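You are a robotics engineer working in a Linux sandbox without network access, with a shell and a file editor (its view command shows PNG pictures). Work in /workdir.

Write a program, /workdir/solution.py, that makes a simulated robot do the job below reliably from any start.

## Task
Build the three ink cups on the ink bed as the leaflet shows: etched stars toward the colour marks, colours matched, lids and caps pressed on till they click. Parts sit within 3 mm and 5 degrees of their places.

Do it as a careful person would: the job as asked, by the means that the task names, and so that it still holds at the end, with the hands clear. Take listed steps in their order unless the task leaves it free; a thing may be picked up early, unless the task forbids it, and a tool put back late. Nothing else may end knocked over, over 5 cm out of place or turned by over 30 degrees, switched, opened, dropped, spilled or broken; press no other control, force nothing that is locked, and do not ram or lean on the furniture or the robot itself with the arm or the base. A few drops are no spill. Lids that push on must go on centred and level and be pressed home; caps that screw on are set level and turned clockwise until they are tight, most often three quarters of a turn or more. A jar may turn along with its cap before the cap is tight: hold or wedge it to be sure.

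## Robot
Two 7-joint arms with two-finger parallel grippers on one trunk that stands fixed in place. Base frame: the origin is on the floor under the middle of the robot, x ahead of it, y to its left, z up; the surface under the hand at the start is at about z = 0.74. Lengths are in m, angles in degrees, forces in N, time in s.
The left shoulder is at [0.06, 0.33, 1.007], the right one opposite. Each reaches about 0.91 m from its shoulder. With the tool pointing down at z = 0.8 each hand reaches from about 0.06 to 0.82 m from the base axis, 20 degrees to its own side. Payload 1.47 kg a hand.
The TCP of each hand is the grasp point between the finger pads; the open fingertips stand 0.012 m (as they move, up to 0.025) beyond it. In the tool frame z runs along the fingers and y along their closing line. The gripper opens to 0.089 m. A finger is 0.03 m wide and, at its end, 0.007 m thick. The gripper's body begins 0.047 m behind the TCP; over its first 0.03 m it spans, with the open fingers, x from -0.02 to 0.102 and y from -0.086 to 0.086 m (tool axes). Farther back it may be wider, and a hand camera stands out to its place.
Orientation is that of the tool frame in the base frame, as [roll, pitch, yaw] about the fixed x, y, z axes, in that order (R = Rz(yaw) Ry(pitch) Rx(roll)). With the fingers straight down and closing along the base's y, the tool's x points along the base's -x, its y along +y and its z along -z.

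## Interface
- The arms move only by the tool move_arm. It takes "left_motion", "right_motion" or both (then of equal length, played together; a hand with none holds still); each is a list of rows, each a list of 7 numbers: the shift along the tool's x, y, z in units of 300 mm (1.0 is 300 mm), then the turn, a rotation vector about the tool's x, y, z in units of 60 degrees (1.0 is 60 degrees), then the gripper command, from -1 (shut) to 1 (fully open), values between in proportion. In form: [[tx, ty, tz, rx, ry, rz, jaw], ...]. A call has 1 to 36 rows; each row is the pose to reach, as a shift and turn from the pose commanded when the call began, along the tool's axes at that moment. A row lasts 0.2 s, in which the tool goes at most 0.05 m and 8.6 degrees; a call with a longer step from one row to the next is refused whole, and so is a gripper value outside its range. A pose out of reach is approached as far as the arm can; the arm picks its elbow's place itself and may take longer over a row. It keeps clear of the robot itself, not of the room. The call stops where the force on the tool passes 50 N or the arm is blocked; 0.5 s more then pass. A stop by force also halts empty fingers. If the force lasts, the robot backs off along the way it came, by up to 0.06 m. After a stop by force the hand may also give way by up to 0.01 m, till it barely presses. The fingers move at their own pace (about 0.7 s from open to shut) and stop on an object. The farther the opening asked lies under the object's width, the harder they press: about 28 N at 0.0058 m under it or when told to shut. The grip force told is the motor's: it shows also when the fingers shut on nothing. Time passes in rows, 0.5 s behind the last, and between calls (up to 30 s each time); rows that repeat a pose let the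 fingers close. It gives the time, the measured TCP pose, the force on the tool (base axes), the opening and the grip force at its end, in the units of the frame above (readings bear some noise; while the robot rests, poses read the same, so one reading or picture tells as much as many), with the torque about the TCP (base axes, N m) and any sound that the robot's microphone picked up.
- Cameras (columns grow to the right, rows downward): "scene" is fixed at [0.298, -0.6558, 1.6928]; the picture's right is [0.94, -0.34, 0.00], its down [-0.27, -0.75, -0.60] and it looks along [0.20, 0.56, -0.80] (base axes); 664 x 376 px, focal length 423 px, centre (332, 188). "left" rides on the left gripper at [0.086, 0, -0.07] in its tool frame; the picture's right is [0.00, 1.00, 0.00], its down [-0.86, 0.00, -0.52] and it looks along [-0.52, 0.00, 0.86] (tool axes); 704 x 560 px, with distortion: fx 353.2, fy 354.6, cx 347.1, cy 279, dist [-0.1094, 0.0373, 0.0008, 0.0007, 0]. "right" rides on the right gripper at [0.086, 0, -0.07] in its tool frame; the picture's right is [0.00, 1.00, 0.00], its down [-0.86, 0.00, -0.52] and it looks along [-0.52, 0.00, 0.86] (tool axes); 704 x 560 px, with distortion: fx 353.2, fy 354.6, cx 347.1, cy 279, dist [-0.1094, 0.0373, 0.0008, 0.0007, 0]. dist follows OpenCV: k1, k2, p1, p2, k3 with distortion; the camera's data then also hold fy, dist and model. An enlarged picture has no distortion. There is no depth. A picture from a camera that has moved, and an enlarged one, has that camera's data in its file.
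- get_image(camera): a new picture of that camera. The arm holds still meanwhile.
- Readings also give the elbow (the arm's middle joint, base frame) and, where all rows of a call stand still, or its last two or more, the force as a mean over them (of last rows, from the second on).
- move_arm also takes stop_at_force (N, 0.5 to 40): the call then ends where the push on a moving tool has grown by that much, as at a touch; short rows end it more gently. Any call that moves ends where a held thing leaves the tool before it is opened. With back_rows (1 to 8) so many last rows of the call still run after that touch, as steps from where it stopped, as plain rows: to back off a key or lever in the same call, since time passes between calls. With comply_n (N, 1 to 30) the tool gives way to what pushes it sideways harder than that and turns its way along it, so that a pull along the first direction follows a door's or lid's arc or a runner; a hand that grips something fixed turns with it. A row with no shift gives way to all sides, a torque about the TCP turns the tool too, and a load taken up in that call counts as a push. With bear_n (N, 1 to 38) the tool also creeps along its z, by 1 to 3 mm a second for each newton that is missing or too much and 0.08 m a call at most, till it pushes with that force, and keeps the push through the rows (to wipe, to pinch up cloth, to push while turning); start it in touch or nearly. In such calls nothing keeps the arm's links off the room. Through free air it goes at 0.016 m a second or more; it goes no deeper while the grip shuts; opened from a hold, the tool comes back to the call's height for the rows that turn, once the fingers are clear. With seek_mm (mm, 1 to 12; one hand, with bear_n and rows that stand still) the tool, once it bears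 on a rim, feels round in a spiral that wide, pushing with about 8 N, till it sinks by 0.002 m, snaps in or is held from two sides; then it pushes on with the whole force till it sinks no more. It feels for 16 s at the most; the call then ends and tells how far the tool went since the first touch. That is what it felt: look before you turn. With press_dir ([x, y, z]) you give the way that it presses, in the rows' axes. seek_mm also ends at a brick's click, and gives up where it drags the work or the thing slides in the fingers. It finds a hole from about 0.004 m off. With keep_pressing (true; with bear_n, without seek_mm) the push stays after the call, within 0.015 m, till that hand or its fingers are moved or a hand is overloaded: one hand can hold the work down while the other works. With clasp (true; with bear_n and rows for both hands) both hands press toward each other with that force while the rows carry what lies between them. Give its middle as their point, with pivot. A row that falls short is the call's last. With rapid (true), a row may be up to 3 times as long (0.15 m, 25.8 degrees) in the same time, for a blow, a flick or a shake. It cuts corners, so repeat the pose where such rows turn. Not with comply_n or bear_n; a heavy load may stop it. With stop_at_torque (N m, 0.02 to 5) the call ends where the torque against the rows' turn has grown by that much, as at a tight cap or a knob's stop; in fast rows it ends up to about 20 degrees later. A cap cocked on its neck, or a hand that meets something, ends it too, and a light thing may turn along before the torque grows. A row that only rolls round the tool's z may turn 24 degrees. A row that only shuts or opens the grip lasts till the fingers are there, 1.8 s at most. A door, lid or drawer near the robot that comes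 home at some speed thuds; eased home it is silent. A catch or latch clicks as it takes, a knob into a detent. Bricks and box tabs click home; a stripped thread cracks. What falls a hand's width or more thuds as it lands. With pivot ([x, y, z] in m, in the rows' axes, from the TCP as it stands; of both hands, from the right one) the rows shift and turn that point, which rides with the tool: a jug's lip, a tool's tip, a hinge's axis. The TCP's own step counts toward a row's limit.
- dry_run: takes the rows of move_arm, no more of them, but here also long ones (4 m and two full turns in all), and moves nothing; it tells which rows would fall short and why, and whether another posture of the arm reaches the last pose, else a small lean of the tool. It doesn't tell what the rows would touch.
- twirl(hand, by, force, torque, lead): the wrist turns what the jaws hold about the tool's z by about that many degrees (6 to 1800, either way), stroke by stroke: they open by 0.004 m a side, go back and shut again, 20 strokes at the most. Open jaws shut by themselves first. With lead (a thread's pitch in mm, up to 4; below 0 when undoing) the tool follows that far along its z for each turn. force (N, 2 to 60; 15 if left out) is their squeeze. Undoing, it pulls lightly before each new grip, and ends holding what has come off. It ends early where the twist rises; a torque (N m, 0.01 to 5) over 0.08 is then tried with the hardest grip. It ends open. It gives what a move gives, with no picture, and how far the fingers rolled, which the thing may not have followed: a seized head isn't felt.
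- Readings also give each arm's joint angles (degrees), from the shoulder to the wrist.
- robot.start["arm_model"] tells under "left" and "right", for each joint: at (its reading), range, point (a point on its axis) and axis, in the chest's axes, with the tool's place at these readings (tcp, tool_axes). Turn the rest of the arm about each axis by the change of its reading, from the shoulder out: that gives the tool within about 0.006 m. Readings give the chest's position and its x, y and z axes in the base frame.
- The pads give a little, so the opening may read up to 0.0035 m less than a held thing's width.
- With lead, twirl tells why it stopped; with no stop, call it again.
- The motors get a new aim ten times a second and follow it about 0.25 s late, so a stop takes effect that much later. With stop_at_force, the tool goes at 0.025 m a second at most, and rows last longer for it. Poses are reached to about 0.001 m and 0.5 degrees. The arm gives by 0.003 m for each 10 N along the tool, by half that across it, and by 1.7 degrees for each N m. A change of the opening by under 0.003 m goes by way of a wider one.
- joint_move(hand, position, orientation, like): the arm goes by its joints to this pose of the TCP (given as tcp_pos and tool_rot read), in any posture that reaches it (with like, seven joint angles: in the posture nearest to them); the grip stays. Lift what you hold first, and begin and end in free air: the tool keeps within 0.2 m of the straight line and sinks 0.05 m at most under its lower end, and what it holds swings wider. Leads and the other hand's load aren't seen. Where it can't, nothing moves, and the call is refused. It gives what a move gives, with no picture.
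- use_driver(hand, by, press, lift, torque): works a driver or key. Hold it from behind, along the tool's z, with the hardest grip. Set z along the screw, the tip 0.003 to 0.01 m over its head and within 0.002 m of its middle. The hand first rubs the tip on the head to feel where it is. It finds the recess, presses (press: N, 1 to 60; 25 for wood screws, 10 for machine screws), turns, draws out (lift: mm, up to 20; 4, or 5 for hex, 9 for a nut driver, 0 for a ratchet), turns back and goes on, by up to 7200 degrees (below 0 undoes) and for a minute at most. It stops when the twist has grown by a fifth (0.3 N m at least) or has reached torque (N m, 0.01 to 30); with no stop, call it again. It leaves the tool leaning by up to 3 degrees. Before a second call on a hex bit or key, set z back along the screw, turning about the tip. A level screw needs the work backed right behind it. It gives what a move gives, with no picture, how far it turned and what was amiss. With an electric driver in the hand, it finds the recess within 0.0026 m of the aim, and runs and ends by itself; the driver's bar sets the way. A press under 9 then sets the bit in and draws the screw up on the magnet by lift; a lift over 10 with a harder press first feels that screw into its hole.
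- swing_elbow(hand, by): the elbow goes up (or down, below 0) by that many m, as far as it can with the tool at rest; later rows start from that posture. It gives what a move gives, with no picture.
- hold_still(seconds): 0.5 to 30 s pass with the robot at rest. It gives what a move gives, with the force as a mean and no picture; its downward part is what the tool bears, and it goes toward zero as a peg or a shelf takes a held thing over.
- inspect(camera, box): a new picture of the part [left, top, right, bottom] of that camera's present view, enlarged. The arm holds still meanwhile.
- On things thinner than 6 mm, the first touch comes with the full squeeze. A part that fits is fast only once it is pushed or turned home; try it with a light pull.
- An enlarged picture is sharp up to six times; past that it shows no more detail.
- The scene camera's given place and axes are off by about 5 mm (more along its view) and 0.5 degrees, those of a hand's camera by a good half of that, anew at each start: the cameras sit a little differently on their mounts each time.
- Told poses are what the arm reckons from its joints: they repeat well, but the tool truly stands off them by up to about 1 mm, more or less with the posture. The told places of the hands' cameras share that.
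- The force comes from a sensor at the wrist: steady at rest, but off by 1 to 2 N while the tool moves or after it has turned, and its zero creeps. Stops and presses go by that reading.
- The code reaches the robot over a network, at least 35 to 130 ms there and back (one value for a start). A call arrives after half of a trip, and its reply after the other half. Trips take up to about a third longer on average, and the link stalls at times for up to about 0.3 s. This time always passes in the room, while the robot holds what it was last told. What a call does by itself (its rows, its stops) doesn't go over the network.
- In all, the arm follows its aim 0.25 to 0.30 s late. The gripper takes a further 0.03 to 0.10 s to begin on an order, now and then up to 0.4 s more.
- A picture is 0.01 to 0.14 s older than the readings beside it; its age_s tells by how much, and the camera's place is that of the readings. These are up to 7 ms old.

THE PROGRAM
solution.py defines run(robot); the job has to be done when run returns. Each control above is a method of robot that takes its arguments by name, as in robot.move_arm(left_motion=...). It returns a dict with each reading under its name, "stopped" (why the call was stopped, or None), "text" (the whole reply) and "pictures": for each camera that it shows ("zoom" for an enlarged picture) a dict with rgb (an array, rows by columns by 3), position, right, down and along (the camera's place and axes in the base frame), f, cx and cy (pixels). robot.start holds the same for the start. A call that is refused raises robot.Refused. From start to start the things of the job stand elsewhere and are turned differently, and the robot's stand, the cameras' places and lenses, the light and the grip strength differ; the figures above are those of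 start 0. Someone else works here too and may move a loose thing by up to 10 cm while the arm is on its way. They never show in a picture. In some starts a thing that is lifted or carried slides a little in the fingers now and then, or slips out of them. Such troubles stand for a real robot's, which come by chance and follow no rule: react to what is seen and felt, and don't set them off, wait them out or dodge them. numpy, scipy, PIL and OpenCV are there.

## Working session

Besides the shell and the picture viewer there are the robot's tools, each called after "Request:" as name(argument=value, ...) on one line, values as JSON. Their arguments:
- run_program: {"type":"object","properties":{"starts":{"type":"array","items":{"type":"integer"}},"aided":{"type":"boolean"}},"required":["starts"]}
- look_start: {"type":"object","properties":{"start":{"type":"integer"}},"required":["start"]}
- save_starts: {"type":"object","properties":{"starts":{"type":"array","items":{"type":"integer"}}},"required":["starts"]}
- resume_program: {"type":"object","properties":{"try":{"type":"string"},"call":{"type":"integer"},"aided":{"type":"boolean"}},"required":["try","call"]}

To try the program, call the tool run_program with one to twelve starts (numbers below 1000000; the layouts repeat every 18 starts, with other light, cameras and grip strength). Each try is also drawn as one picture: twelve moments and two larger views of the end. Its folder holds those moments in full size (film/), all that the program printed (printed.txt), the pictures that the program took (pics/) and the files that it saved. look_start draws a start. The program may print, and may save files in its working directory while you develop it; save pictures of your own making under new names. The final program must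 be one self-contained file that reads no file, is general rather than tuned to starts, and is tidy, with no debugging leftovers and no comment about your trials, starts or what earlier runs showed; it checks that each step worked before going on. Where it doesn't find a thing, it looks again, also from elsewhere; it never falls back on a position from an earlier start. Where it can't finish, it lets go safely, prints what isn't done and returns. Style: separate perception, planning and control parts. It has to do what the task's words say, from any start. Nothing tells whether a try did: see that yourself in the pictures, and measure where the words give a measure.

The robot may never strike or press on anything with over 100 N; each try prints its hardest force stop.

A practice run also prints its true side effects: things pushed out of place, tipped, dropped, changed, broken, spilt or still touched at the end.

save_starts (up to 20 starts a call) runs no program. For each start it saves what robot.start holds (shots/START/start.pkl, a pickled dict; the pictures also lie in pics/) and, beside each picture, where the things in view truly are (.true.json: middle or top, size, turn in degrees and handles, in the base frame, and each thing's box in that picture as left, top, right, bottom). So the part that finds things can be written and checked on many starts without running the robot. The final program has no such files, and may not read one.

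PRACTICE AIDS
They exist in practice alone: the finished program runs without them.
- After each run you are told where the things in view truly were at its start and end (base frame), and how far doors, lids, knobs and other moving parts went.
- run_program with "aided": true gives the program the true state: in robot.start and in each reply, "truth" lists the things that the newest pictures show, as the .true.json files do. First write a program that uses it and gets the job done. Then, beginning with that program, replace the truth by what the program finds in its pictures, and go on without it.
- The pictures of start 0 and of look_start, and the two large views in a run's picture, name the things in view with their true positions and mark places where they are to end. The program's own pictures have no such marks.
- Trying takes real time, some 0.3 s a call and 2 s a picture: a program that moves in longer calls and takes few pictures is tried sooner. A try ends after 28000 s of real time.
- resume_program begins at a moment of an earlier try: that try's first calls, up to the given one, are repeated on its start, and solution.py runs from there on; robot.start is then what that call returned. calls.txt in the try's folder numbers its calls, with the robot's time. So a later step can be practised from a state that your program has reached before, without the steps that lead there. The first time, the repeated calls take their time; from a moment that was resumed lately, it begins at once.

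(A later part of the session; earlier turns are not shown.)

```bash
cd /workdir && cat src/c_planning.py
```

```text
# ============================================================================
# Planning
# ============================================================================

@dataclass(eq=False)
class Step:
    """One step of the leaflet: a part goes on a base, at a place given in the base's frame."""
    shape: Shape
    station: int                # None for the frame, which spans all three
    base: Shape
    place: tuple
    catch: float                # how much too high the part stands when it has missed its seat
    lead: float                 # from how high above its seat it can touch something

    @property
    def base_key(self):
        return self.base, self.station if self.base.is_round else None

    def __str__(self):
        where = '' if self.station is None else f' of the {("left", "middle", "right")[self.station]} cup'
        return f'the {self.shape.name}{where}'


def leaflet_steps():
    """The leaflet's steps in their order; those of one stage may come in any order."""
    def stage(shape, base, catch, lead, place):
        return [Step(shape, k, base, place(y), catch, lead) for k, y in enumerate(STATIONS)]
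    return [stage(PLATE, BED, 4.3, 5, lambda y: (0, y, 0)),
            [Step(FRAME, None, BED, (22.7, 0, 11), 14, 16)],
            stage(RING, FRAME, 3, 4, lambda y: (-2.7, y, -1)),
            stage(BARREL, RING, 7, 8, lambda y: (0, 0, 6)),
            stage(CORE, BARREL, 6.5, 42, lambda y: (0, 0, 2)),
            stage(LID, BARREL, 6, 20, lambda y: (0, 0, 37)),
            stage(CAP, LID, 6.5, 7, lambda y: (0, 0, 24))]


@dataclass(eq=False)
class Grip:
    entry: np.ndarray           # the tool in the thing's frame as the fingers shut
    hold: np.ndarray            # and once the thing has lined up with the pads
    width: float
    height: float               # of the fingertips over the thing's foot
    cost: float

    @property
    def opening(self):
        return self.width + 12


def pinch(place, width, azimuth, lean, roll=0.0):
    """The tool pose whose pads take an upright line from this point upward."""
    sine = np.sin(np.radians(lean))
    rise = min(2.5, FINGER_HALF_WIDTH * abs(sine))
    forward = rise / sine - np.sign(sine) * FINGER_HALF_WIDTH if sine else 0.0
    axes = attitude(azimuth, lean, roll)
    return pose_of(place + rise * UP - axes @ (forward, 0, fingertip(width)), axes)


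def rib_grips():
    """Grips on the frame's rib; one that comes in rolled tips the frame over to the pads."""
    grips = []
    for azimuth, lean, roll, y in product((-90, 90), (0, 10, 20, 30, 40), range(-36, 37, 6), range(-60, 61, 30)):
        hold = pinch(np.array([RIB_X, y, 5.0]), RIB_WIDTH, azimuth, lean)
        entry = nudge(np.r_[0, 0, 0, roll, 0, 0], upright(RIB_X, y, 15, azimuth)) @ hold
        lowest = carried(entry, np.vstack(finger_pieces(RIB_WIDTH + 12)[:2]))[:, 2].min()
        lift = pose_of(entry[:3, :3] @ (0, 0, (5.0 - lowest) / entry[2, 2]))
        deeper = pose_of((0, 0, (5.0 - lowest) / entry[2, 2]))
        grips.append(Grip(lift @ entry, hold @ deeper, RIB_WIDTH, 5.0, (lean / 25) ** 2 + (roll / 15) ** 2 + (y / 35) ** 2))
    return grips


@lru_cache(maxsize=None)
def grips_of(shape):
    if shape is FRAME:
        return rib_grips()
    width = GRIP_WIDTHS[shape]
    heights = {PLATE: [2.5], RING: [2.5, 5], BARREL: [22], CORE: [39.5, 42.5], LID: [3], CAP: [2.5]}[shape]
    ways = [(0, 0)] if shape.is_round else product((0, 180), (0, -12, 12))
    grips = []
    for (azimuth, x), z, lean in product(ways, heights, (-15, 0, 10, 20, 28, 35, 42, 50, 57)):
        pose = pinch(np.array([x, 0, z]), width, azimuth, lean)
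        grips.append(Grip(pose, pose, width, z, (lean / 20) ** 2 + (x / 10) ** 2 + (z - heights[0]) / 10 + (lean < 0)))
    return grips


class Reach:
    """Which tool poses one arm can take."""
    TO_WRIST, WRIST_OFFSET = 247.0, 76.0
    SHORTEST, EASY, LONGEST = 215.0, 615.0, 640.0      # from the shoulder to the wrist's joint
    TWIST = 170.0                                      # of the azimuth against the arm's heading

    def __init__(self, shoulder):
        self.shoulder = shoulder
        self.parking = np.array([shoulder[0] + 290, shoulder[1] * 1.3, 1000, 0, 10, 0])

    def wrist(self, poses):
        along = poses[..., :3, 2]
        behind = poses[..., :3, 3] - self.TO_WRIST * along
        aside = self.shoulder - behind
        aside = aside - along * (aside * along).sum(-1, keepdims=True)
        return behind + self.WRIST_OFFSET * aside / np.linalg.norm(aside, axis=-1, keepdims=True)

    def stretch(self, poses):
        return np.linalg.norm(self.wrist(poses) - self.shoulder, axis=-1)

    def heading(self, places):
        way = places[..., :3] - self.shoulder
        return np.degrees(np.arctan2(way[..., 1], way[..., 0]))

    def cost(self, poses):
        """How awkward it is to work at these poses and just above them; infinite out of reach."""
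        stretch = np.maximum(self.stretch(poses), self.stretch(pose_of(40 * UP) @ poses))
        azimuth = np.degrees(np.arctan2(poses[..., 0, 1], -poses[..., 1, 1]))
        twist = np.abs(wrapped(azimuth - self.heading(poses[..., 3])))
        cost = (np.maximum(stretch - self.EASY, 0) / 18) ** 2 + (np.maximum(300 - stretch, 0) / 70) ** 2
        possible = (stretch > self.SHORTEST) & (stretch < self.LONGEST) & (twist < self.TWIST)
        return np.where(possible, cost + (twist / 170) ** 2, np.inf)

    def stance(self, pose):
        return stance_of(pose, self.heading(pose[:3, 3]))

    def drawn_in(self, stance):
        """The stance, moved level toward the shoulder as far as it must be."""
        for _ in range(8):
            pose = tool_pose(stance)
            way = (self.shoulder - self.wrist(pose)) * [1, 1, 0]
            excess = self.stretch(pose) - self.LONGEST
            if excess < 0.1:
                break
            stance = shifted(stance, way * excess / np.linalg.norm(way))
        return stance


def lattice(corners, spacing):
    """Balls, as rows of a middle and a radius, that stand for a convex piece."""
    share = np.linspace(0, 1, int(np.ptp(corners, axis=0).max() / spacing) + 2)[:, None, None, None]
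    points = (corners[:, None] * share + corners * (1 - share)).reshape(-1, 3)
    points = points[np.unique(np.rint(points / spacing), axis=0, return_index=True)[1]]
    points = np.vstack([points, corners])
    return np.c_[points, np.full(len(points), max(0.0, spacing - 6) / 3)]


@lru_cache(maxsize=None)
def hand_balls(opening):
    fingers = [lattice(piece, spacing) for piece, spacing in zip(finger_pieces(opening), (4, 4, 6, 6, 9, 9, 10, 10))]
    return np.vstack(fingers + [lattice(block.corners(), 15) for block in HAND_BODY])


def arm_balls(reach, pose, opening, load=None):
    """Balls that stand for the hand, for the forearm and for what the hand holds at this pose."""
    balls = hand_balls(round(opening))
    if load is not None:
        points = carried(load.pose, np.vstack([load.shape.corners, load.shape.edges[:, :3]]))
        balls = np.vstack([balls, np.c_[points, np.zeros(len(points))]])
    wrist = reach.wrist(pose)
    forearm = wrist + np.linspace(0, 0.4, 6)[:, None] * (reach.shoulder - wrist)
    return np.vstack([np.c_[carried(pose, balls[:, :3]), balls[:, 3]], np.c_[forearm, np.full(6, 60.0)]])


def clearances(balls, things, table):
    """The balls' distances from the table and from each thing that is near them."""
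    lowest = balls[:, 2] - balls[:, 3]
    gaps = [lowest.min() - table.z]
    for thing in things:
        near = balls[lowest < thing.pose[2, 3] + thing.shape.height + thing.shape.radius * (1 - thing.pose[2, 2]) + 30]
        near = near[np.linalg.norm(near[:, :3] - thing.pose[:3, 3], axis=1) - near[:, 3]
                    < np.hypot(thing.shape.radius, thing.shape.height) + 30]
        if len(near):
            gaps.append((thing.distance(near[:, :3]) - near[:, 3]).min())
    return np.array(gaps)


SPINS = np.array([upright(0, 0, 0, yaw) for yaw in range(0, 360, 10)])


class Site:
    """The ways in which the hands can take a thing from a pose, or set it down there."""

    def __init__(self, planner, thing, pose, taking=False, fitting=False, coming=(), grips=None):
        self.planner, self.thing, self.pose, self.coming = planner, thing, pose, list(coming)
        self.grips = grips or grips_of(thing.shape)
        tools = np.array([grip.entry if taking else grip.hold for grip in self.grips])
        self.poses = pose @ (SPINS if thing.shape.is_round else SPINS[:1]) @ tools[:, None]
        lean = np.degrees(np.arccos(np.clip(-self.poses[..., 2, 2], -1, 1)))
        self.costs = {hand: reach.cost(self.poses) + fitting * (lean / 18) ** 2
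                      for hand, reach in planner.reaches.items()}
        self.bounds = {hand: costs.min(1) for hand, costs in self.costs.items()}
        self.grip_costs = np.array([grip.cost for grip in self.grips])
        self.stands = {}

    def stand(self, hand, index):
        """The cost and the tool pose of the best way with this hand and grip."""
        if (hand, index) not in self.stands:
            best, costs = (np.inf, None), self.costs[hand][index]
            others = self.planner.obstacles(hand, self.thing) + self.coming
            for spin in np.argsort(costs):
                if costs[spin] >= best[0]:
                    break
                pose = self.poses[index, spin]
                cost = costs[spin] + self.planner.crowding(hand, pose, self.grips[index], others)
                best = (cost, pose) if cost < best[0] else best
            self.stands[hand, index] = best
        return self.stands[hand, index]

    def least_cost(self):
        least = np.inf
        for bound, hand, index in ranked({hand: self.grip_costs + self.bounds[hand] for hand in self.bounds}):
            if bound < least:
                least = min(least, self.grip_costs[index] + self.stand(hand, index)[0])
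        return least


def ranked(bounds):
    return sorted((bound, hand, index) for hand in bounds for index, bound in enumerate(bounds[hand]) if bound < np.inf)


@dataclass(eq=False)
class Carry:
    """One hand takes a thing at one tool pose and sets it down at another."""
    cost: float
    thing: Thing
    hand: str
    grip: Grip
    pick: np.ndarray
    put: np.ndarray
    rest: np.ndarray = None     # the thing's pose on the table, where that is only a stop on the way


class Planner:
    """Chooses hands, grips, stops on the table and routes."""
    STOP_COST = 4.0
    BERTH = 18.0

    def __init__(self, reaches, world):
        self.reaches, self.world = reaches, world
        self.failed = []        # hands and tool poses at which something went wrong

    def obstacles(self, hand, *without):
        parked = [Thing(PARKED_HAND, upright(*reach.parking[:3]))
                  for other, reach in self.reaches.items() if other != hand]
        return [thing for thing in self.world.things if thing not in without] + parked

    def crowding(self, hand, pose, grip, others):
        """The cost of how close the opened hand comes to things; infinite if it would touch one."""
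        gaps = clearances(arm_balls(self.reaches[hand], pose, grip.opening), others, self.world.table)
        repeats = sum(other == hand and np.abs(twist_of(inverse(pose) @ old)).max() < 15 for other, old in self.failed)
        return (np.maximum(9 - gaps[1:], 0) ** 2).sum() / 25 + 2.0 * repeats if gaps.min() > 1.0 else np.inf

    @staticmethod
    def bounds(source, target):
        """For each hand and grip, a cost that a carry between two sites cannot undercut."""
        own = source.grip_costs + gap(source.pose, target.pose) / 600
        return {hand: own + source.bounds[hand] + target.bounds[hand] for hand in source.bounds}

    def carry(self, source, target, limit=np.inf):
        """The cheapest carry between two sites, if one costs less than the limit."""
        best = None
        for cost, hand, index in ranked(self.bounds(source, target)):
            for site in source, target:
                cost += site.stand(hand, index)[0] - site.bounds[hand][index] if cost < limit else 0
            if cost < limit:
                limit, best = cost, Carry(cost, source.thing, hand, source.grips[index],
                                          source.stand(hand, index)[1], target.stand(hand, index)[1])
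        return best

    def free_spots(self, thing):
        """Poses on the table at which a thing would lie well apart from all others."""
        shape, table = thing.shape, self.world.table
        places = grid(520, 40) + (560, self.world.bed.pose[1, 3], table.z)
        places = places[(table.margin(places) > 110) & (places[:, 0] > 370) & (places[:, 0] < 770)]
        outline = np.vstack([shape.outline[::3, :3], shape.skin[::3]]) * [1, 1, 0]
        spots = []
        for yaw in [0] if shape.is_round else range(0, 360, 30):
            points = places[:, None] + outline @ turned(yaw * UP).T
            room = np.min([other.plan_distance(points).min(1) for other in self.world.things if other is not thing], 0)
            spots += [upright(*place, yaw) for place in places[(room > 25) & (table.margin(points).min(1) > 90)]]
        return spots

    def carry_by_stop(self, source, target, limit=np.inf, coming=()):
        """The first of two carries by way of a stop on the table, if they cost less than the limit."""
        stops, best = [], None
        for spot in self.free_spots(source.thing):
            down, up = Site(self, source.thing, spot), Site(self, source.thing, spot, taking=True, coming=coming)
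            legs = [min(map(np.min, self.bounds(*leg).values())) for leg in ((source, down), (up, target))]
            stops.append((sum(legs) + self.STOP_COST, down, up))
        for rank, (bound, down, up) in enumerate(sorted(stops, key=lambda stop: stop[0])[:60]):
            if bound >= limit or best and rank > 12:
                break
            first = self.carry(source, down, limit - self.STOP_COST)
            second = first and self.carry(up, target, limit - self.STOP_COST - first.cost)
            if second:
                limit = first.cost + second.cost + self.STOP_COST
                best, first.rest, first.cost = first, down.pose, limit
        return best

    def plan(self, things, seat):
        """The first carry on the cheapest way by which one of the things gets to a seat."""
        sites = [(Site(self, thing, thing.pose, taking=True), Site(self, thing, seat, fitting=True)) for thing in things]
        best = None
        for source, target in sites:
            best = self.carry(source, target, best.cost if best else np.inf) or best
        for least, source, target in sorted(((source.least_cost(), source, target) for source, target in sites),
                                            key=lambda option: option[0]):
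            if least + target.least_cost() + self.STOP_COST + 0.5 < (best.cost if best else np.inf):
                best = self.carry_by_stop(source, target, best.cost if best else np.inf) or best
        return best

    def rescue(self, thing, seat, coming):
        """A carry that takes a thing from where the coming parts would shut it in; None if they will not."""
        if self.world.bed.plan_distance(thing.pose[:3, 3]) > 160:
            return None
        now, later = (Site(self, thing, thing.pose, taking=True, coming=things) for things in ((), coming))
        if later.least_cost() <= now.least_cost() + self.STOP_COST:
            return None
        return self.carry_by_stop(now, Site(self, thing, seat, fitting=True), coming=coming)

    def way_out(self, hand, thing, grip, place):
        """A carry by which a hand sets what it holds down on the table, as near to a place as may be."""
        sites = [Site(self, thing, spot, grips=[grip]) for spot in self.free_spots(thing)]
        for site in sorted(sites, key=lambda site: site.bounds[hand][0] + gap(site.pose, place) / 150)[:60]:
            cost, pose = site.stand(hand, 0)
            if pose is not None:
                return Carry(cost, thing, hand, grip, None, pose, site.pose)
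        return None

    def can_stand(self, hand, stance, opening, thing):
        pose, reach = tool_pose(stance), self.reaches[hand]
        gaps = clearances(arm_balls(reach, pose, opening), self.obstacles(hand, thing), self.world.table)
        return gaps.min() > -0.8 and reach.stretch(pose) < reach.LONGEST + 4

    def is_clear(self, hand, stance, opening, load=None):
        balls = arm_balls(self.reaches[hand], tool_pose(stance), opening, load)
        return clearances(balls, self.obstacles(hand), self.world.table).min() > self.BERTH

    def lookout(self, hand, stance, opening, load=None):
        """A stance over a working one, from which the hand's camera sees the work past what it holds."""
        azimuth, lean = np.radians(stance[3:5])
        back = 0 if load is None else -60 * np.tan(max(lean, 0)) * np.array([np.cos(azimuth), np.sin(azimuth), 0])
        options = [self.reaches[hand].drawn_in(shifted(stance, back + rise * UP)) for rise in range(85, 200, 15)]
        return next((option for option in options if self.is_clear(hand, option, opening, load)), options[-1])

    def route(self, hand, start, goal, opening, load=None):
        """Stances that lead up from the start, across over everything and down to the goal."""
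        reach = self.reaches[hand]
        for extra, inward in product(range(0, 241, 20), (0, 120, 240)):
            ends = [np.r_[stance[:2], max(start[2], goal[2]) + extra, stance[3:]] for stance in (start, goal)]
            if inward:
                middle = np.mean(ends, 0)
                way = (reach.shoulder - middle[:3]) * [1, 1, 0]
                hub = middle[:3] + way / np.linalg.norm(way) * min(inward, np.linalg.norm(way) - 380)
                ends[1:1] = [np.r_[hub, start[3:]], np.r_[hub, goal[3:]]]
            across = [reach.drawn_in(stance) for stance in between(ends, 40, 8)]
            if all(self.is_clear(hand, stance, opening, load) for stance in across):
                up, down = between([start, ends[0]], 30, 8)[1:-1], between([ends[-1], goal], 30, 8)[1:]
                return [reach.drawn_in(stance) for stance in up + across + down]
        return None


def between(stances, length, angle):
    """The stances, with others between them so that no step is longer than this."""
    path = [stances[0]]
    for start, end in zip(stances, stances[1:]):
        change = end - start
        count = int(np.ceil(max(np.linalg.norm(change[:3]) / length, np.abs(change[3:]).sum() / angle)))
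        path += [start + change * (k + 1) / count for k in range(count)]
    return path


def stance_to_hold(load, pose, like):
    """The stance at which a held thing has a pose; a round one may be turned so as to keep the azimuth."""
    stance = stance_of(pose @ inverse(load.pose), like[3])
    if load.shape.is_round:
        stance = stance_of(pose @ upright(0, 0, 0, like[3] - stance[3]) @ inverse(load.pose), like[3])
    return stance


def viewpoint(point, azimuth, lean, distance):
    """The stance at which a point lies in the middle of the hand's picture."""
    return np.r_[point - attitude(azimuth, lean) @ (CAMERA_PLACE + distance * CAMERA_ALONG), azimuth, lean, 0]
```

```bash
cd /workdir && cat src/d_control.py && cat dev/hooks.py
```

```text
# ============================================================================
# Control
# ============================================================================

class Trouble(Exception):
    """Something went wrong that another try may mend."""


class Stuck(Exception):
    """The job cannot be finished."""


class Arm:
    """One arm with its hand and camera. It takes true stances and speaks to the robot in told ones."""

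    def __init__(self, robot, hand):
        start = robot.start
        self.robot, self.hand = robot, hand
        shoulder = start['chest position'] + np.dot(start['arm_model'][hand]['point'][0], start['chest axes'])
        self.reach = Reach(1000 * shoulder)
        wrist_turn = start[f'{hand}_joint angles'][6] * (1 if hand == 'left' else -1)
        self.aim = np.r_[0, 0, 0, self.reach.heading(1000 * np.array(start[f'{hand}_tcp_pos'])) + wrist_turn, 0, 0]
        self.note(start)
        self.aim = self.told            # the told stance that the robot was last sent to
        self.opening = FULL_OPENING     # what the fingers were last told
        self.load = None                # what they hold, with its pose in the tool's frame
        self.clicked = False
        self.eye = Eye(inverse(tool_pose(self.told)) @ camera_pose(start['pictures'][hand]))

    def note(self, reply):
        axes = Rotation.from_euler('xyz', reply[f'{self.hand}_tool_rot'], degrees=True).as_matrix()
        self.told = stance_of(pose_of(1000 * np.array(reply[f'{self.hand}_tcp_pos']), axes), self.aim[3])
        self.width = 1000 * reply[f'{self.hand}_grip_width']

    def error(self, stance):
        return self.eye.offset + attitude(*stance[3:]) @ self.eye.shift

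    @property
    def stance(self):
        return shifted(self.told, self.error(self.told))

    @property
    def pose(self):
        return tool_pose(self.stance)

    def send(self, path, **options):
        """One call through told stances; tells whether it was stopped."""
        start = inverse(tool_pose(self.aim))
        jaw = float(np.clip(2 * self.opening / FULL_OPENING - 1, -1, 1))
        rows = [[*(twist_of(start @ tool_pose(stance)) / np.repeat((300, 60), 3)).tolist(), jaw] for stance in path]
        reply = self.robot.move_arm(**{f'{self.hand}_motion': rows}, **options)
        self.aim = path[-1]
        self.note(reply)
        self.clicked |= any(sound in str(reply.get('heard')) for sound in ('snap', 'click'))
        if reply['stopped'] or 'bear_n' in options:
            self.aim = self.told
        if self.load is not None and self.width < 0.6 * GRIP_WIDTHS[self.load.shape]:
            self.load = None
            raise Trouble('the part slipped out of the fingers')
        return bool(reply['stopped'])

    def move(self, stances):
        """Goes through the stances in free air and comes to rest."""
        path = between([self.aim] + [shifted(stance, -self.error(stance)) for stance in stances], 48, 8.4)[1:]
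        path.append(path[-1] if path else self.aim)
        for first in range(0, len(path), 36):
            if self.send(path[first:first + 36]):
                raise Trouble('the hand was stopped on its way')
        miss = self.told - self.aim
        if np.abs(miss).max() > 4:
            self.aim = self.told
            raise Trouble('the hand fell short of its goal')
        self.aim = self.aim + miss * np.repeat((0.5, 0.3), 3)

    def feel(self, stance, force=4.0):
        """Goes slowly to a stance, or till it touches something; tells whether it did."""
        start, goal = self.aim, shifted(stance, -self.error(stance))
        touched = self.send(between([start, goal], 5, 2)[1:], stop_at_force=force)
        if touched:
            way = (goal - start)[:3]
            self.aim = start + (goal - start) * ((self.told - start)[:3] @ way) / (way @ way)
        return touched

    def bear(self, force, seek=None):
        """Presses down; with seek it feels round, so many mm wide, for a place to sink into."""
        options = {'seek_mm': seek} if seek else {}
        self.send([self.aim] * (3 if seek else 6), bear_n=force,
                  press_dir=(-UP @ attitude(*self.aim[3:])).tolist(), **options)

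    def grip(self, opening):
        self.opening = opening
        self.send([self.aim])

    def release(self, opening):
        self.load = None
        self.grip(opening)

    def picture(self):
        return self.robot.get_image(camera=self.hand)['pictures'][self.hand]

    def look(self):
        return Sight(self.picture(), self.eye, self.width)


class Builder:
    """Does the job step by step and checks each step."""
    ROUND = ((420, 420), (420, 130), (600, 130), (780, 130), (780, 420), (600, 420))
    TRIES = 8

    def __init__(self, robot):
        self.arms = {hand: Arm(robot, hand) for hand in ('left', 'right')}
        self.stages = leaflet_steps()
        self.world = self.planner = None
        self.working = None     # the arm that is not parked

    # Moving about

    def travel(self, arm, stance, opening=None):
        """Takes an arm to a stance by a clear route, with the other one parked."""
        if self.working not in (None, arm):
            self.park()
        self.working = arm
        widest = arm.width if arm.load else max(arm.width, opening or 0)
        if opening is not None and arm.load is None and not self.planner.is_clear(arm.hand, arm.stance, widest):
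            self.travel(arm, self.planner.lookout(arm.hand, arm.stance, arm.width))
        route = self.planner.route(arm.hand, arm.stance, stance, widest, arm.load)
        if route is None:
            raise Trouble('there is no clear route')
        arm.opening = arm.opening if opening is None else opening
        arm.move(route)

    def park(self):
        if self.working is not None:
            self.travel(self.working, self.working.reach.parking)
        self.working = None

    def nearest_arm(self, place):
        return min(self.arms.values(), key=lambda arm: np.linalg.norm(arm.reach.shoulder - place))

    def view(self, place, distance=300, turn=0.0, lean=25.0):
        """A picture of a place, taken by the nearer hand."""
        arm = self.nearest_arm(place)
        stance = arm.reach.drawn_in(viewpoint(place, arm.reach.heading(place) + turn, lean, distance))
        while not self.planner.is_clear(arm.hand, stance, FULL_OPENING) and stance[2] < place[2] + 350:
            stance = arm.reach.drawn_in(shifted(stance, 20 * UP))
        self.travel(arm, stance, FULL_OPENING)
        return arm.look()

    # Finding things

    @staticmethod
    def tour(arm, stances):
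        """Pictures from high stances, for as long as nothing is known of the table."""
        pictures = []
        for stance in stances:
            arm.move([arm.reach.drawn_in(stance) for stance in between([arm.stance, stance], 48, 8.4)])
            pictures.append(arm.picture())
        arm.move([arm.reach.drawn_in(stance) for stance in between([arm.stance, arm.reach.parking], 48, 8.4)])
        return pictures

    def survey(self):
        """Looks the table over, calibrates the cameras on the bed and takes stock."""
        def overhead(x, y):
            return viewpoint(np.array([x, y, TABLE_HEIGHT]), 0, 31, 320)

        for arm in self.arms.values():
            self.tour(arm, [])
        sights = []
        for arm, side in zip(self.arms.values(), (1, -1)):
            pictures = self.tour(arm, [overhead(x, side * y) for x, y in self.ROUND])
            arm.eye.adjust(pictures)
            sights += [Sight(picture, arm.eye, FULL_OPENING) for picture in pictures]
        bed = find_bed(sights)
        if bed is None:
            for arm in self.arms.values():
                stances = [viewpoint(np.array([x, 0, TABLE_HEIGHT]), 0, 25, 400) for x in (500, 700)]
                sights += [Sight(picture, arm.eye, FULL_OPENING) for picture in self.tour(arm, stances)]
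            bed = find_bed(sights)
        if bed is None:
            raise Stuck('the ink bed was not found')
        angled = []
        for arm, side in zip(self.arms.values(), (1, -1)):
            end, wing = carried(bed.pose, (0, side * 50, 0)), bed.pose[1, 3] + side * 450
            stances = [overhead(x, wing) for x in (450, 720) if side * wing > 500]
            stances += [viewpoint(end, side * azimuth, lean, 240) for azimuth, lean in ((60, 8), (-20, 8), (-100, 15))]
            views = [Sight(picture, arm.eye, FULL_OPENING) for picture in self.tour(arm, stances)]
            sights, angled = sights + views[:-3], angled + views[-3:]
        calibrate(bed, sights + angled)
        self.world = World(bed, sights)
        self.planner = Planner({hand: arm.reach for hand, arm in self.arms.items()}, self.world)
        if self.world.wanting() or set(self.world.marks) != set(HUES):
            self.search_everywhere()

    def search_everywhere(self):
        """Looks the whole table over again, from other places than at first."""
        middle, z = self.world.bed.pose[1, 3], self.world.table.z
        sights = []
        for side in (1, -1):
            for x, y in ((450, 500), (650, 500), (850, 400), (850, 130), (650, 170), (450, 170)):
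                sights.append(self.view(np.array([x, middle + side * y, z]), 340))
        self.world.review(sights)
        self.world.restock(sights)
        self.world.marks = [new or old for new, old in zip(mark_colours(self.world.bed, sights), self.world.marks)]

    def search_near(self, thing):
        """Searches round the place where a thing was lost."""
        sights = []
        for turn in (0, 70, -70):
            if thing.lost:
                sights.append(self.view(np.r_[thing.pose[:2, 3], self.world.table.z], turn=turn))
                self.world.review(sights)
                self.world.restock(sights)

    def parts_for(self, step):
        """The loose parts that would do for a step, searched for if there are none."""
        colour = self.world.marks[step.station] if step.shape in COLOURED else None
        for thing in self.world.loose(step.shape, colour):
            self.search_near(thing)
        if all(thing.lost for thing in self.world.loose(step.shape, colour)):
            self.search_everywhere()
        parts = [thing for thing in self.world.loose(step.shape, colour) if not thing.lost]
        if not parts:
            raise Stuck(f'no part was found for {step}')
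        return parts

    # Handling parts

    def take(self, carry):
        """Picks a thing up; gives the arm that holds it."""
        arm, thing, grip = self.arms[carry.hand], carry.thing, carry.grip
        pick = arm.reach.stance(carry.pick)
        self.travel(arm, self.planner.lookout(arm.hand, pick, grip.opening), grip.opening)
        sight, planned = arm.look(), thing.pose
        self.world.review([sight])
        seen = self.world.sighting(thing, [sight])
        if seen is None or seen.score < CLEAR:
            thing.lost = True
            raise Trouble(f'the {thing} is not where it was')
        thing.pose, thing.lost = seen.pose, False
        pick = stance_of(thing.pose @ inverse(planned) @ carry.pick, pick[3])
        if gap(thing.pose, planned) > 6 or not self.planner.can_stand(arm.hand, pick, grip.opening, thing):
            raise Trouble(f'things have moved round the {thing}')
        self.travel(arm, shifted(pick, (thing.shape.height - grip.height + 12) * UP))
        arm.feel(pick, force=5.0)
        if arm.stance[2] - pick[2] > 2.5:
            self.planner.failed.append((arm.hand, carry.pick))
            raise Trouble(f'the fingers met something over the {thing}')
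        arm.grip(0.0)
        if abs(arm.width - grip.width) > (12 if thing.shape is FRAME else 4):
            self.planner.failed.append((arm.hand, carry.pick))
            arm.release(grip.opening)
            raise Trouble(f'the fingers did not shut on the {thing}')
        slid = (inverse(arm.pose) @ tool_pose(pick))[:3, 3] * [1, 0, 1]
        arm.load = replace(thing, pose=pose_of(slid) @ inverse(grip.hold))
        thing.lost = True
        self.world.things.remove(thing)
        return arm

    def look_with_load(self, arm, put):
        """Carries the load over the place where it is to go and measures how it is held; gives the picture."""
        self.travel(arm, self.planner.lookout(arm.hand, put, arm.width, arm.load))
        sight = arm.look()
        for span, swing in ((6, 9), (16, 45)):
            held = replace(arm.load, pose=sight.tool @ arm.load.pose)
            if fit_held(held, sight, span, swing):
                arm.load.pose = inverse(sight.tool) @ held.pose
                break
        return sight

    def set_down(self, arm, carry):
        """Sets the load down on the table."""
        thing, put = carry.thing, arm.reach.stance(carry.put)
        self.look_with_load(arm, put)
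        put = stance_to_hold(arm.load, carry.rest, put)
        self.travel(arm, shifted(put, 14 * UP))
        arm.feel(shifted(put, -4 * UP))
        lying = arm.pose @ arm.load.pose
        thing.pose, thing.lost = upright(*lying[:2, 3], self.world.table.z, yaw_of(lying)), False
        self.world.things.append(thing)
        arm.release(carry.grip.opening)

    def insert(self, arm, step, put):
        """Lowers the load into its seat and presses it home; tells whether it got there."""
        def height():
            return arm.stance[2] - put[2]

        self.travel(arm, shifted(put, (step.lead + 7) * UP))
        arm.clicked = False
        arm.feel(shifted(put, -3 * UP))
        if height() > step.catch + 3:
            return False
        if step.shape not in CLICKING:
            if height() > 1.4:
                arm.bear(8, seek=4)
            return height() < min(0.5 * step.catch + 0.6, 3)
        if not arm.clicked:
            arm.bear(12 if step.shape is LID else 6, seek=4)
        for force in (12, 18, 25)[:3 if step.shape is LID else 2]:
            if not arm.clicked and height() < step.catch - 1.5:
                arm.bear(force)
        return arm.clicked

    def fit(self, arm, step, carry):
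        """Fits the load into its seat, lets go and checks that it stays there."""
        thing, base, put = carry.thing, self.world.base_of(step), arm.reach.stance(carry.put)
        for _ in range(4):
            sight = self.look_with_load(arm, put)
            seen = self.world.sighting(base, [sight], 3.0, 0.5, replace(arm.load, pose=sight.tool @ arm.load.pose))
            if seen is None or seen.score < CLEAR:
                raise Trouble(f'the {base} was not seen in its place')
            seat = seen.pose @ upright(*step.place)
            put = stance_to_hold(arm.load, seat, put)
            if not self.planner.can_stand(arm.hand, put, carry.grip.opening, thing):
                raise Trouble(f'the {thing} sits badly in the fingers')
            if self.insert(arm, step, put):
                break
        else:
            self.planner.failed.append((arm.hand, carry.put))
            raise Trouble(f'the {thing} did not go home')
        thing.pose, thing.lost, thing.built = seat, False, True
        self.world.things.append(thing)
        arm.release(carry.grip.opening)
        self.travel(arm, self.planner.lookout(arm.hand, arm.stance, carry.grip.opening))
        seen = self.world.sighting(thing, [arm.look()], 3.0, 1.0)
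        if seen is None or seen.score < CLEAR or gap(seen.pose, seat) > 3:
            thing.lost, thing.built = True, False
            raise Trouble(f'the {thing} did not stay in its seat')
        thing.pose = seen.pose
        self.world.seated[step.shape, step.station] = thing

    def recover(self, carry):
        """After trouble: sets down what a hand still holds, and notes where a dropped thing may be."""
        arm = self.working
        if arm is not None and arm.load is not None:
            hold = inverse(arm.load.pose)
            way = self.planner.way_out(arm.hand, carry.thing, replace(carry.grip, hold=hold), arm.pose)
            if way is None:
                raise Stuck(f'there is no room to set the {carry.thing} down')
            self.set_down(arm, way)
        if carry is not None and carry.thing not in self.world.things:
            carry.thing.pose = upright(*arm.stance[:2], self.world.table.z)
            self.world.things.append(carry.thing)

    def persist(self, what, plan, finish):
        """Makes the carries that plan() gives till finish() has dealt with one, or plan() has no more."""
        carry, troubled = None, False
        for _ in range(self.TRIES):
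            try:
                if troubled:
                    self.recover(carry)
                carry, troubled = plan(), False
                if carry is None:
                    return
                if finish(self.take(carry), carry):
                    return
            except Trouble as trouble:
                print(f'{what}: {trouble}')
                troubled = True
        self.recover(carry)
        raise Stuck(f'{what} failed too often')

    def do(self, step):
        def plan():
            carry = self.planner.plan(self.parts_for(step), self.world.base_of(step).pose @ upright(*step.place))
            if carry is None:
                raise Stuck(f'no hand can bring {step}')
            return carry

        def finish(arm, carry):
            if carry.rest is None:
                self.fit(arm, step, carry)
            else:
                self.set_down(arm, carry)
            return carry.rest is None

        self.persist(step, plan, finish)

    def make_way(self, stages):
        """Moves loose parts out of the nooks that the stages to come would make."""
        seats = {key: thing.pose for key, thing in self.world.seated.items()}
        coming = []
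        for step in (step for stage in stages for step in stage):
            seats[step.shape, step.station] = seats[step.base_key] @ upright(*step.place)
            coming.append(Thing(step.shape, seats[step.shape, step.station]))
        for thing in [thing for thing in self.world.things if (thing.shape, 1) in seats and not thing.built]:
            def plan():
                self.search_near(thing)
                return None if thing.lost else self.planner.rescue(thing, seats[thing.shape, 1], coming)

            if thing.shape is not stages[0][0].shape:
                self.persist(f'moving the {thing} aside', plan, lambda arm, carry: self.set_down(arm, carry) or True)

    def build(self):
        self.survey()
        for index, stage in enumerate(self.stages):
            if index > 0:
                self.make_way(self.stages[index:])
            parts = [thing.pose[1, 3] for thing in self.world.things if thing.shape is stage[0].shape]
            from_left = sum(parts) > len(parts) * self.world.bed.pose[1, 3]
            for step in stage[::-1] if from_left else stage:
                self.do(step)

    def undone(self):
        seated = self.world.seated if self.world else {}
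        return [str(step) for stage in self.stages for step in stage if (step.shape, step.station) not in seated]


def run(robot):
    builder = Builder(robot)
    try:
        builder.build()
    except (Stuck, Trouble, robot.Refused) as reason:
        print(f'Stopped: {reason}.')
    try:
        builder.park()
    except (Trouble, robot.Refused) as reason:
        print(f'A hand was not parked: {reason}.')
    undone = builder.undone()
    print('Not done: ' + ', '.join(undone) + '.' if undone else 'All three ink cups are built.')


# ---- practice hooks ----
import pickle, time, traceback, builtins
np.set_printoptions(suppress=True, linewidth=220, precision=1)
_LOG = open('log.txt', 'w', buffering=1); _S = {'clock': 0.0, 'n': 0, 'pic': 0, 't0': time.time(), 'truth': None}
def _log(*a): builtins.print('%6.1f %4.0fs c%d' % (_S['clock'], time.time() - _S['t0'], _S['n']), *a, file=_LOG)
def print(*a): _log('PRINT', *a); builtins.print('[%.0f c%d]' % (_S['clock'], _S['n']), *a)
class _Robot:
    def __init__(s, r): s.r = r; s.start = r.start; s.Refused = r.Refused
    def __getattr__(s, name):
        f = getattr(s.r, name)
        def call(**k):
            rep = f(**k); _S['n'] += 1; _S['rep'] = rep; _S['clock'] = rep.get('clock', _S['clock']); return rep
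        return call
def _wrap(cls, name, before=None, after=None):
    f = getattr(cls, name) if cls else globals()[name]
    def g(*a, **k):
        c = before(*a, **k) if before else None
        r = f(*a, **k)
        if after: after(r, c, *a, **k)
        return r
    if cls: setattr(cls, name, g)
    else: globals()[name] = g
_send = Arm.send
def _send2(arm, path, **o):
    t = _S['clock']
    try: return _send(arm, path, **o)
    finally:
        rep = _S['rep']; h = arm.hand
        extra = [l[:230] for l in rep['text'].split('\n') if not l.startswith(('left_', 'right_', 'chest', 'clock', 'truth')) and 'as much as was asked' not in l and 'joints allow' not in l]
        _log('   ', h[0], len(path), {k: v for k, v in o.items() if k != 'press_dir'} or '', arm.stance, 'dev', (arm.told - path[-1])[:3], 'w%.1f' % arm.width, 'F', np.array(rep[h + '_contact_force']), 'q', np.round(rep[h + '_joint angles']).astype(int), 'dt%.1f' % (_S['clock'] - t), 'STOP' if rep['stopped'] else '', extra or '')
Arm.send = _send2
def _pic(r, c, arm):
    _S['pic'] += 1; B = _S['builder']; w = B.world
    d = dict(r, hand=arm.hand, width=arm.width, eye=dict(arm.eye.__dict__), load=arm.load and (arm.load.shape.name, arm.load.pose), truth=_S['rep'].get('truth'), call=_S['n'],
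             things=w and [(t.shape.name, t.pose, t.colour, t.built, t.lost) for t in w.things], table=w and (w.table.z, w.table.outline))
    d['rgb'] = cv2.imencode('.png', r['rgb'])[1]
    pickle.dump(d, open('p%03d.pkl' % _S['pic'], 'wb')); _log('    picture', _S['pic'])
_wrap(Arm, 'picture', after=_pic)
def _tw(p): return twist_of(p)
_wrap(Builder, 'do', before=lambda b, st: _log('STEP', st))
_wrap(Builder, 'take', before=lambda b, c: _log('  take', c.thing, c.thing.pose[:3, 3], c.hand, 'cost %.1f' % c.cost, 'pick', b.arms[c.hand].reach.stance(c.pick), 'put', b.arms[c.hand].reach.stance(c.put), 'REST' if c.rest is not None else ''))
_wrap(Builder, 'insert', before=lambda b, arm, st, put: (_log('  insert', put), _S['clock'])[1], after=lambda r, c, b, arm, st, put: _log('  INSERTED', st.shape.name, r, 'off', arm.stance - put, 'lean %.0f' % put[4], 'dt %.1f' % (_S['clock'] - c)))
_wrap(Builder, 'survey', after=lambda r, c, b: [_log('bed', _tw(b.world.bed.pose), b.world.marks, [(str(t), t.pose[:2, 3].round().tolist(), round(float(t.score), 2)) for t in b.world.things])] + [_log(a.hand, 'mount', _tw(a.eye.mount @ inverse(a.eye.told_mount)), 'shift', a.eye.shift, 'offset', a.eye.offset) for a in b.arms.values()])
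_wrap(None, 'fit_held', before=lambda t, s, *a: t.pose, after=lambda r, c, t, s, *a: _log('  held', t, r, '%.2f' % t.score, _tw(inverse(s.tool @ pose_of((0, 0, 15))) @ t.pose @ inverse(c) @ s.tool @ pose_of((0, 0, 15)))))
def _sg(r, c, w, t, *a, **k):
    if 'share' not in k or r and r.score < CLEAR + 0.05: _log('  seen' if 'share' not in k else '  review', t, t.pose[:3, 3], r and '%.2f' % r.score, r and _tw(inverse(t.pose) @ r.pose)[5].round(1), r and (r.pose - t.pose)[:2, 3])
_wrap(World, 'sighting', after=_sg)
_wrap(None, 'take_stock', after=lambda r, c, wanted, *a: _log('  stock', {k.name: v for k, v in wanted.items()}, [(str(t), t.pose[:2, 3].round().tolist(), round(float(t.score), 2)) for t in r if len(r) < 8]))
_wrap(Builder, '__init__', before=lambda b, r: _S.update(builder=b))
_run = run
def run(robot):
    try: _run(_Robot(robot))
    except Exception: _log(traceback.format_exc()); raise
    _log('END')
```

Request:
run_program(starts=[4], aided=true)

```text
start 4: the program ran to its end; ended at 359 s after 200 calls; force stops 0; side effects: none; picture: runs/013_start4/film.png
truly, at the start (base frame, m): etched plate middle [0.604, 0.379, 0.745], turned -84.0 degrees; etched plate middle [0.369, 0.308, 0.745], turned -79.0 degrees; etched plate middle [0.386, 0.15, 0.745], turned -66.0 degrees; cup frame middle [0.785, -0.166, 0.75], turned -86.0 degrees; doctor ring middle [0.594, 0.124, 0.746], turned 6.0 degrees; doctor ring middle [0.608, 0.261, 0.746], turned -150.0 degrees; doctor ring middle [0.842, 0.286, 0.746], turned -180.0 degrees; cup barrel middle [0.522, -0.053, 0.761], turned 174.0 degrees; cup barrel middle [0.829, 0.424, 0.761], turned 156.0 degrees; cup barrel middle [0.861, 0.155, 0.761], turned -149.0 degrees; magnet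 core middle [0.559, -0.227, 0.767], turned -8.0 degrees; magnet core middle [0.456, -0.342, 0.767], turned -10.0 degrees; magnet core middle [0.429, -0.557, 0.767], turned -112.0 degrees; cup lid middle [0.551, -0.393, 0.755], turned -86.0 degrees; cup lid middle [0.478, -0.138, 0.755], turned -91.0 degrees; cup lid middle [0.727, -0.471, 0.755], turned 166.0 degrees
truly, at the end (base frame, m): etched plate middle [0.65, -0.1, 0.761], turned -90.0 degrees; etched plate middle [0.65, -0.011, 0.761], turned -90.0 degrees; etched plate middle [0.65, -0.188, 0.761], turned -90.0 degrees; cup frame middle [0.44, 0.023, 0.75], turned -120.0 degrees; doctor ring middle [0.594, 0.124, 0.746], turned 6.0 degrees; doctor ring middle [0.608, 0.261, 0.746], turned -150.0 degrees; doctor ring middle [0.842, 0.286, 0.746], turned -180.0 degrees; cup barrel middle [0.522, -0.053, 0.761], turned 174.0 degrees; cup barrel middle [0.829, 0.424, 0.761], turned 156.0 degrees; cup barrel middle [0.861, 0.155, 0.761], turned -149.0 degrees; magnet core middle [0.559, -0.227, 0.767], turned -8.0 degrees; magnet core middle [0.456, -0.342, 0.767], turned -10.0 degrees; magnet core middle [0.429, -0.557, 0.767], turned -112.0 degrees; cup lid middle [0.551, -0.393, 0.755], turned -86.0 degrees; cup lid middle [0.478, -0.138, 0.755], turned -91.0 degrees; cup lid middle [0.727, -0.471, 0.755], turned 166.0 degrees
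[136 c66] the plate of the middle cup: the part slipped out of the fingers
[138 c67] the plate of the middle cup: the hand fell short of its goal
[214 c103] the frame: the bed was not seen in its place
[234 c116] the frame: the bed was not seen in its place
[253 c129] the frame: the bed was not seen in its place
[271 c142] the frame: the bed was not seen in its place
[290 c155] the frame: the bed was not seen in its place
[309 c168] the frame: the bed was not seen in its place
[328 c181] the frame: the bed was not seen in its place
[346 c194] the frame: the bed was not seen in its place
[354 c199] Stopped: the frame failed too often.
[359 c200] Not done: the frame, the ring of the left cup, the ring of the middle cup, the ring of the right cup, the barrel of the left cup, the barrel of the middle cup, the barrel of the right cup, the core of the left cup, the core of the middle cup, the core of the right cup, the lid of the left cup, the lid of the middle cup, the lid of the right cup, the cap of the left cup, the cap of the middle cup, the cap of the right cup.
```

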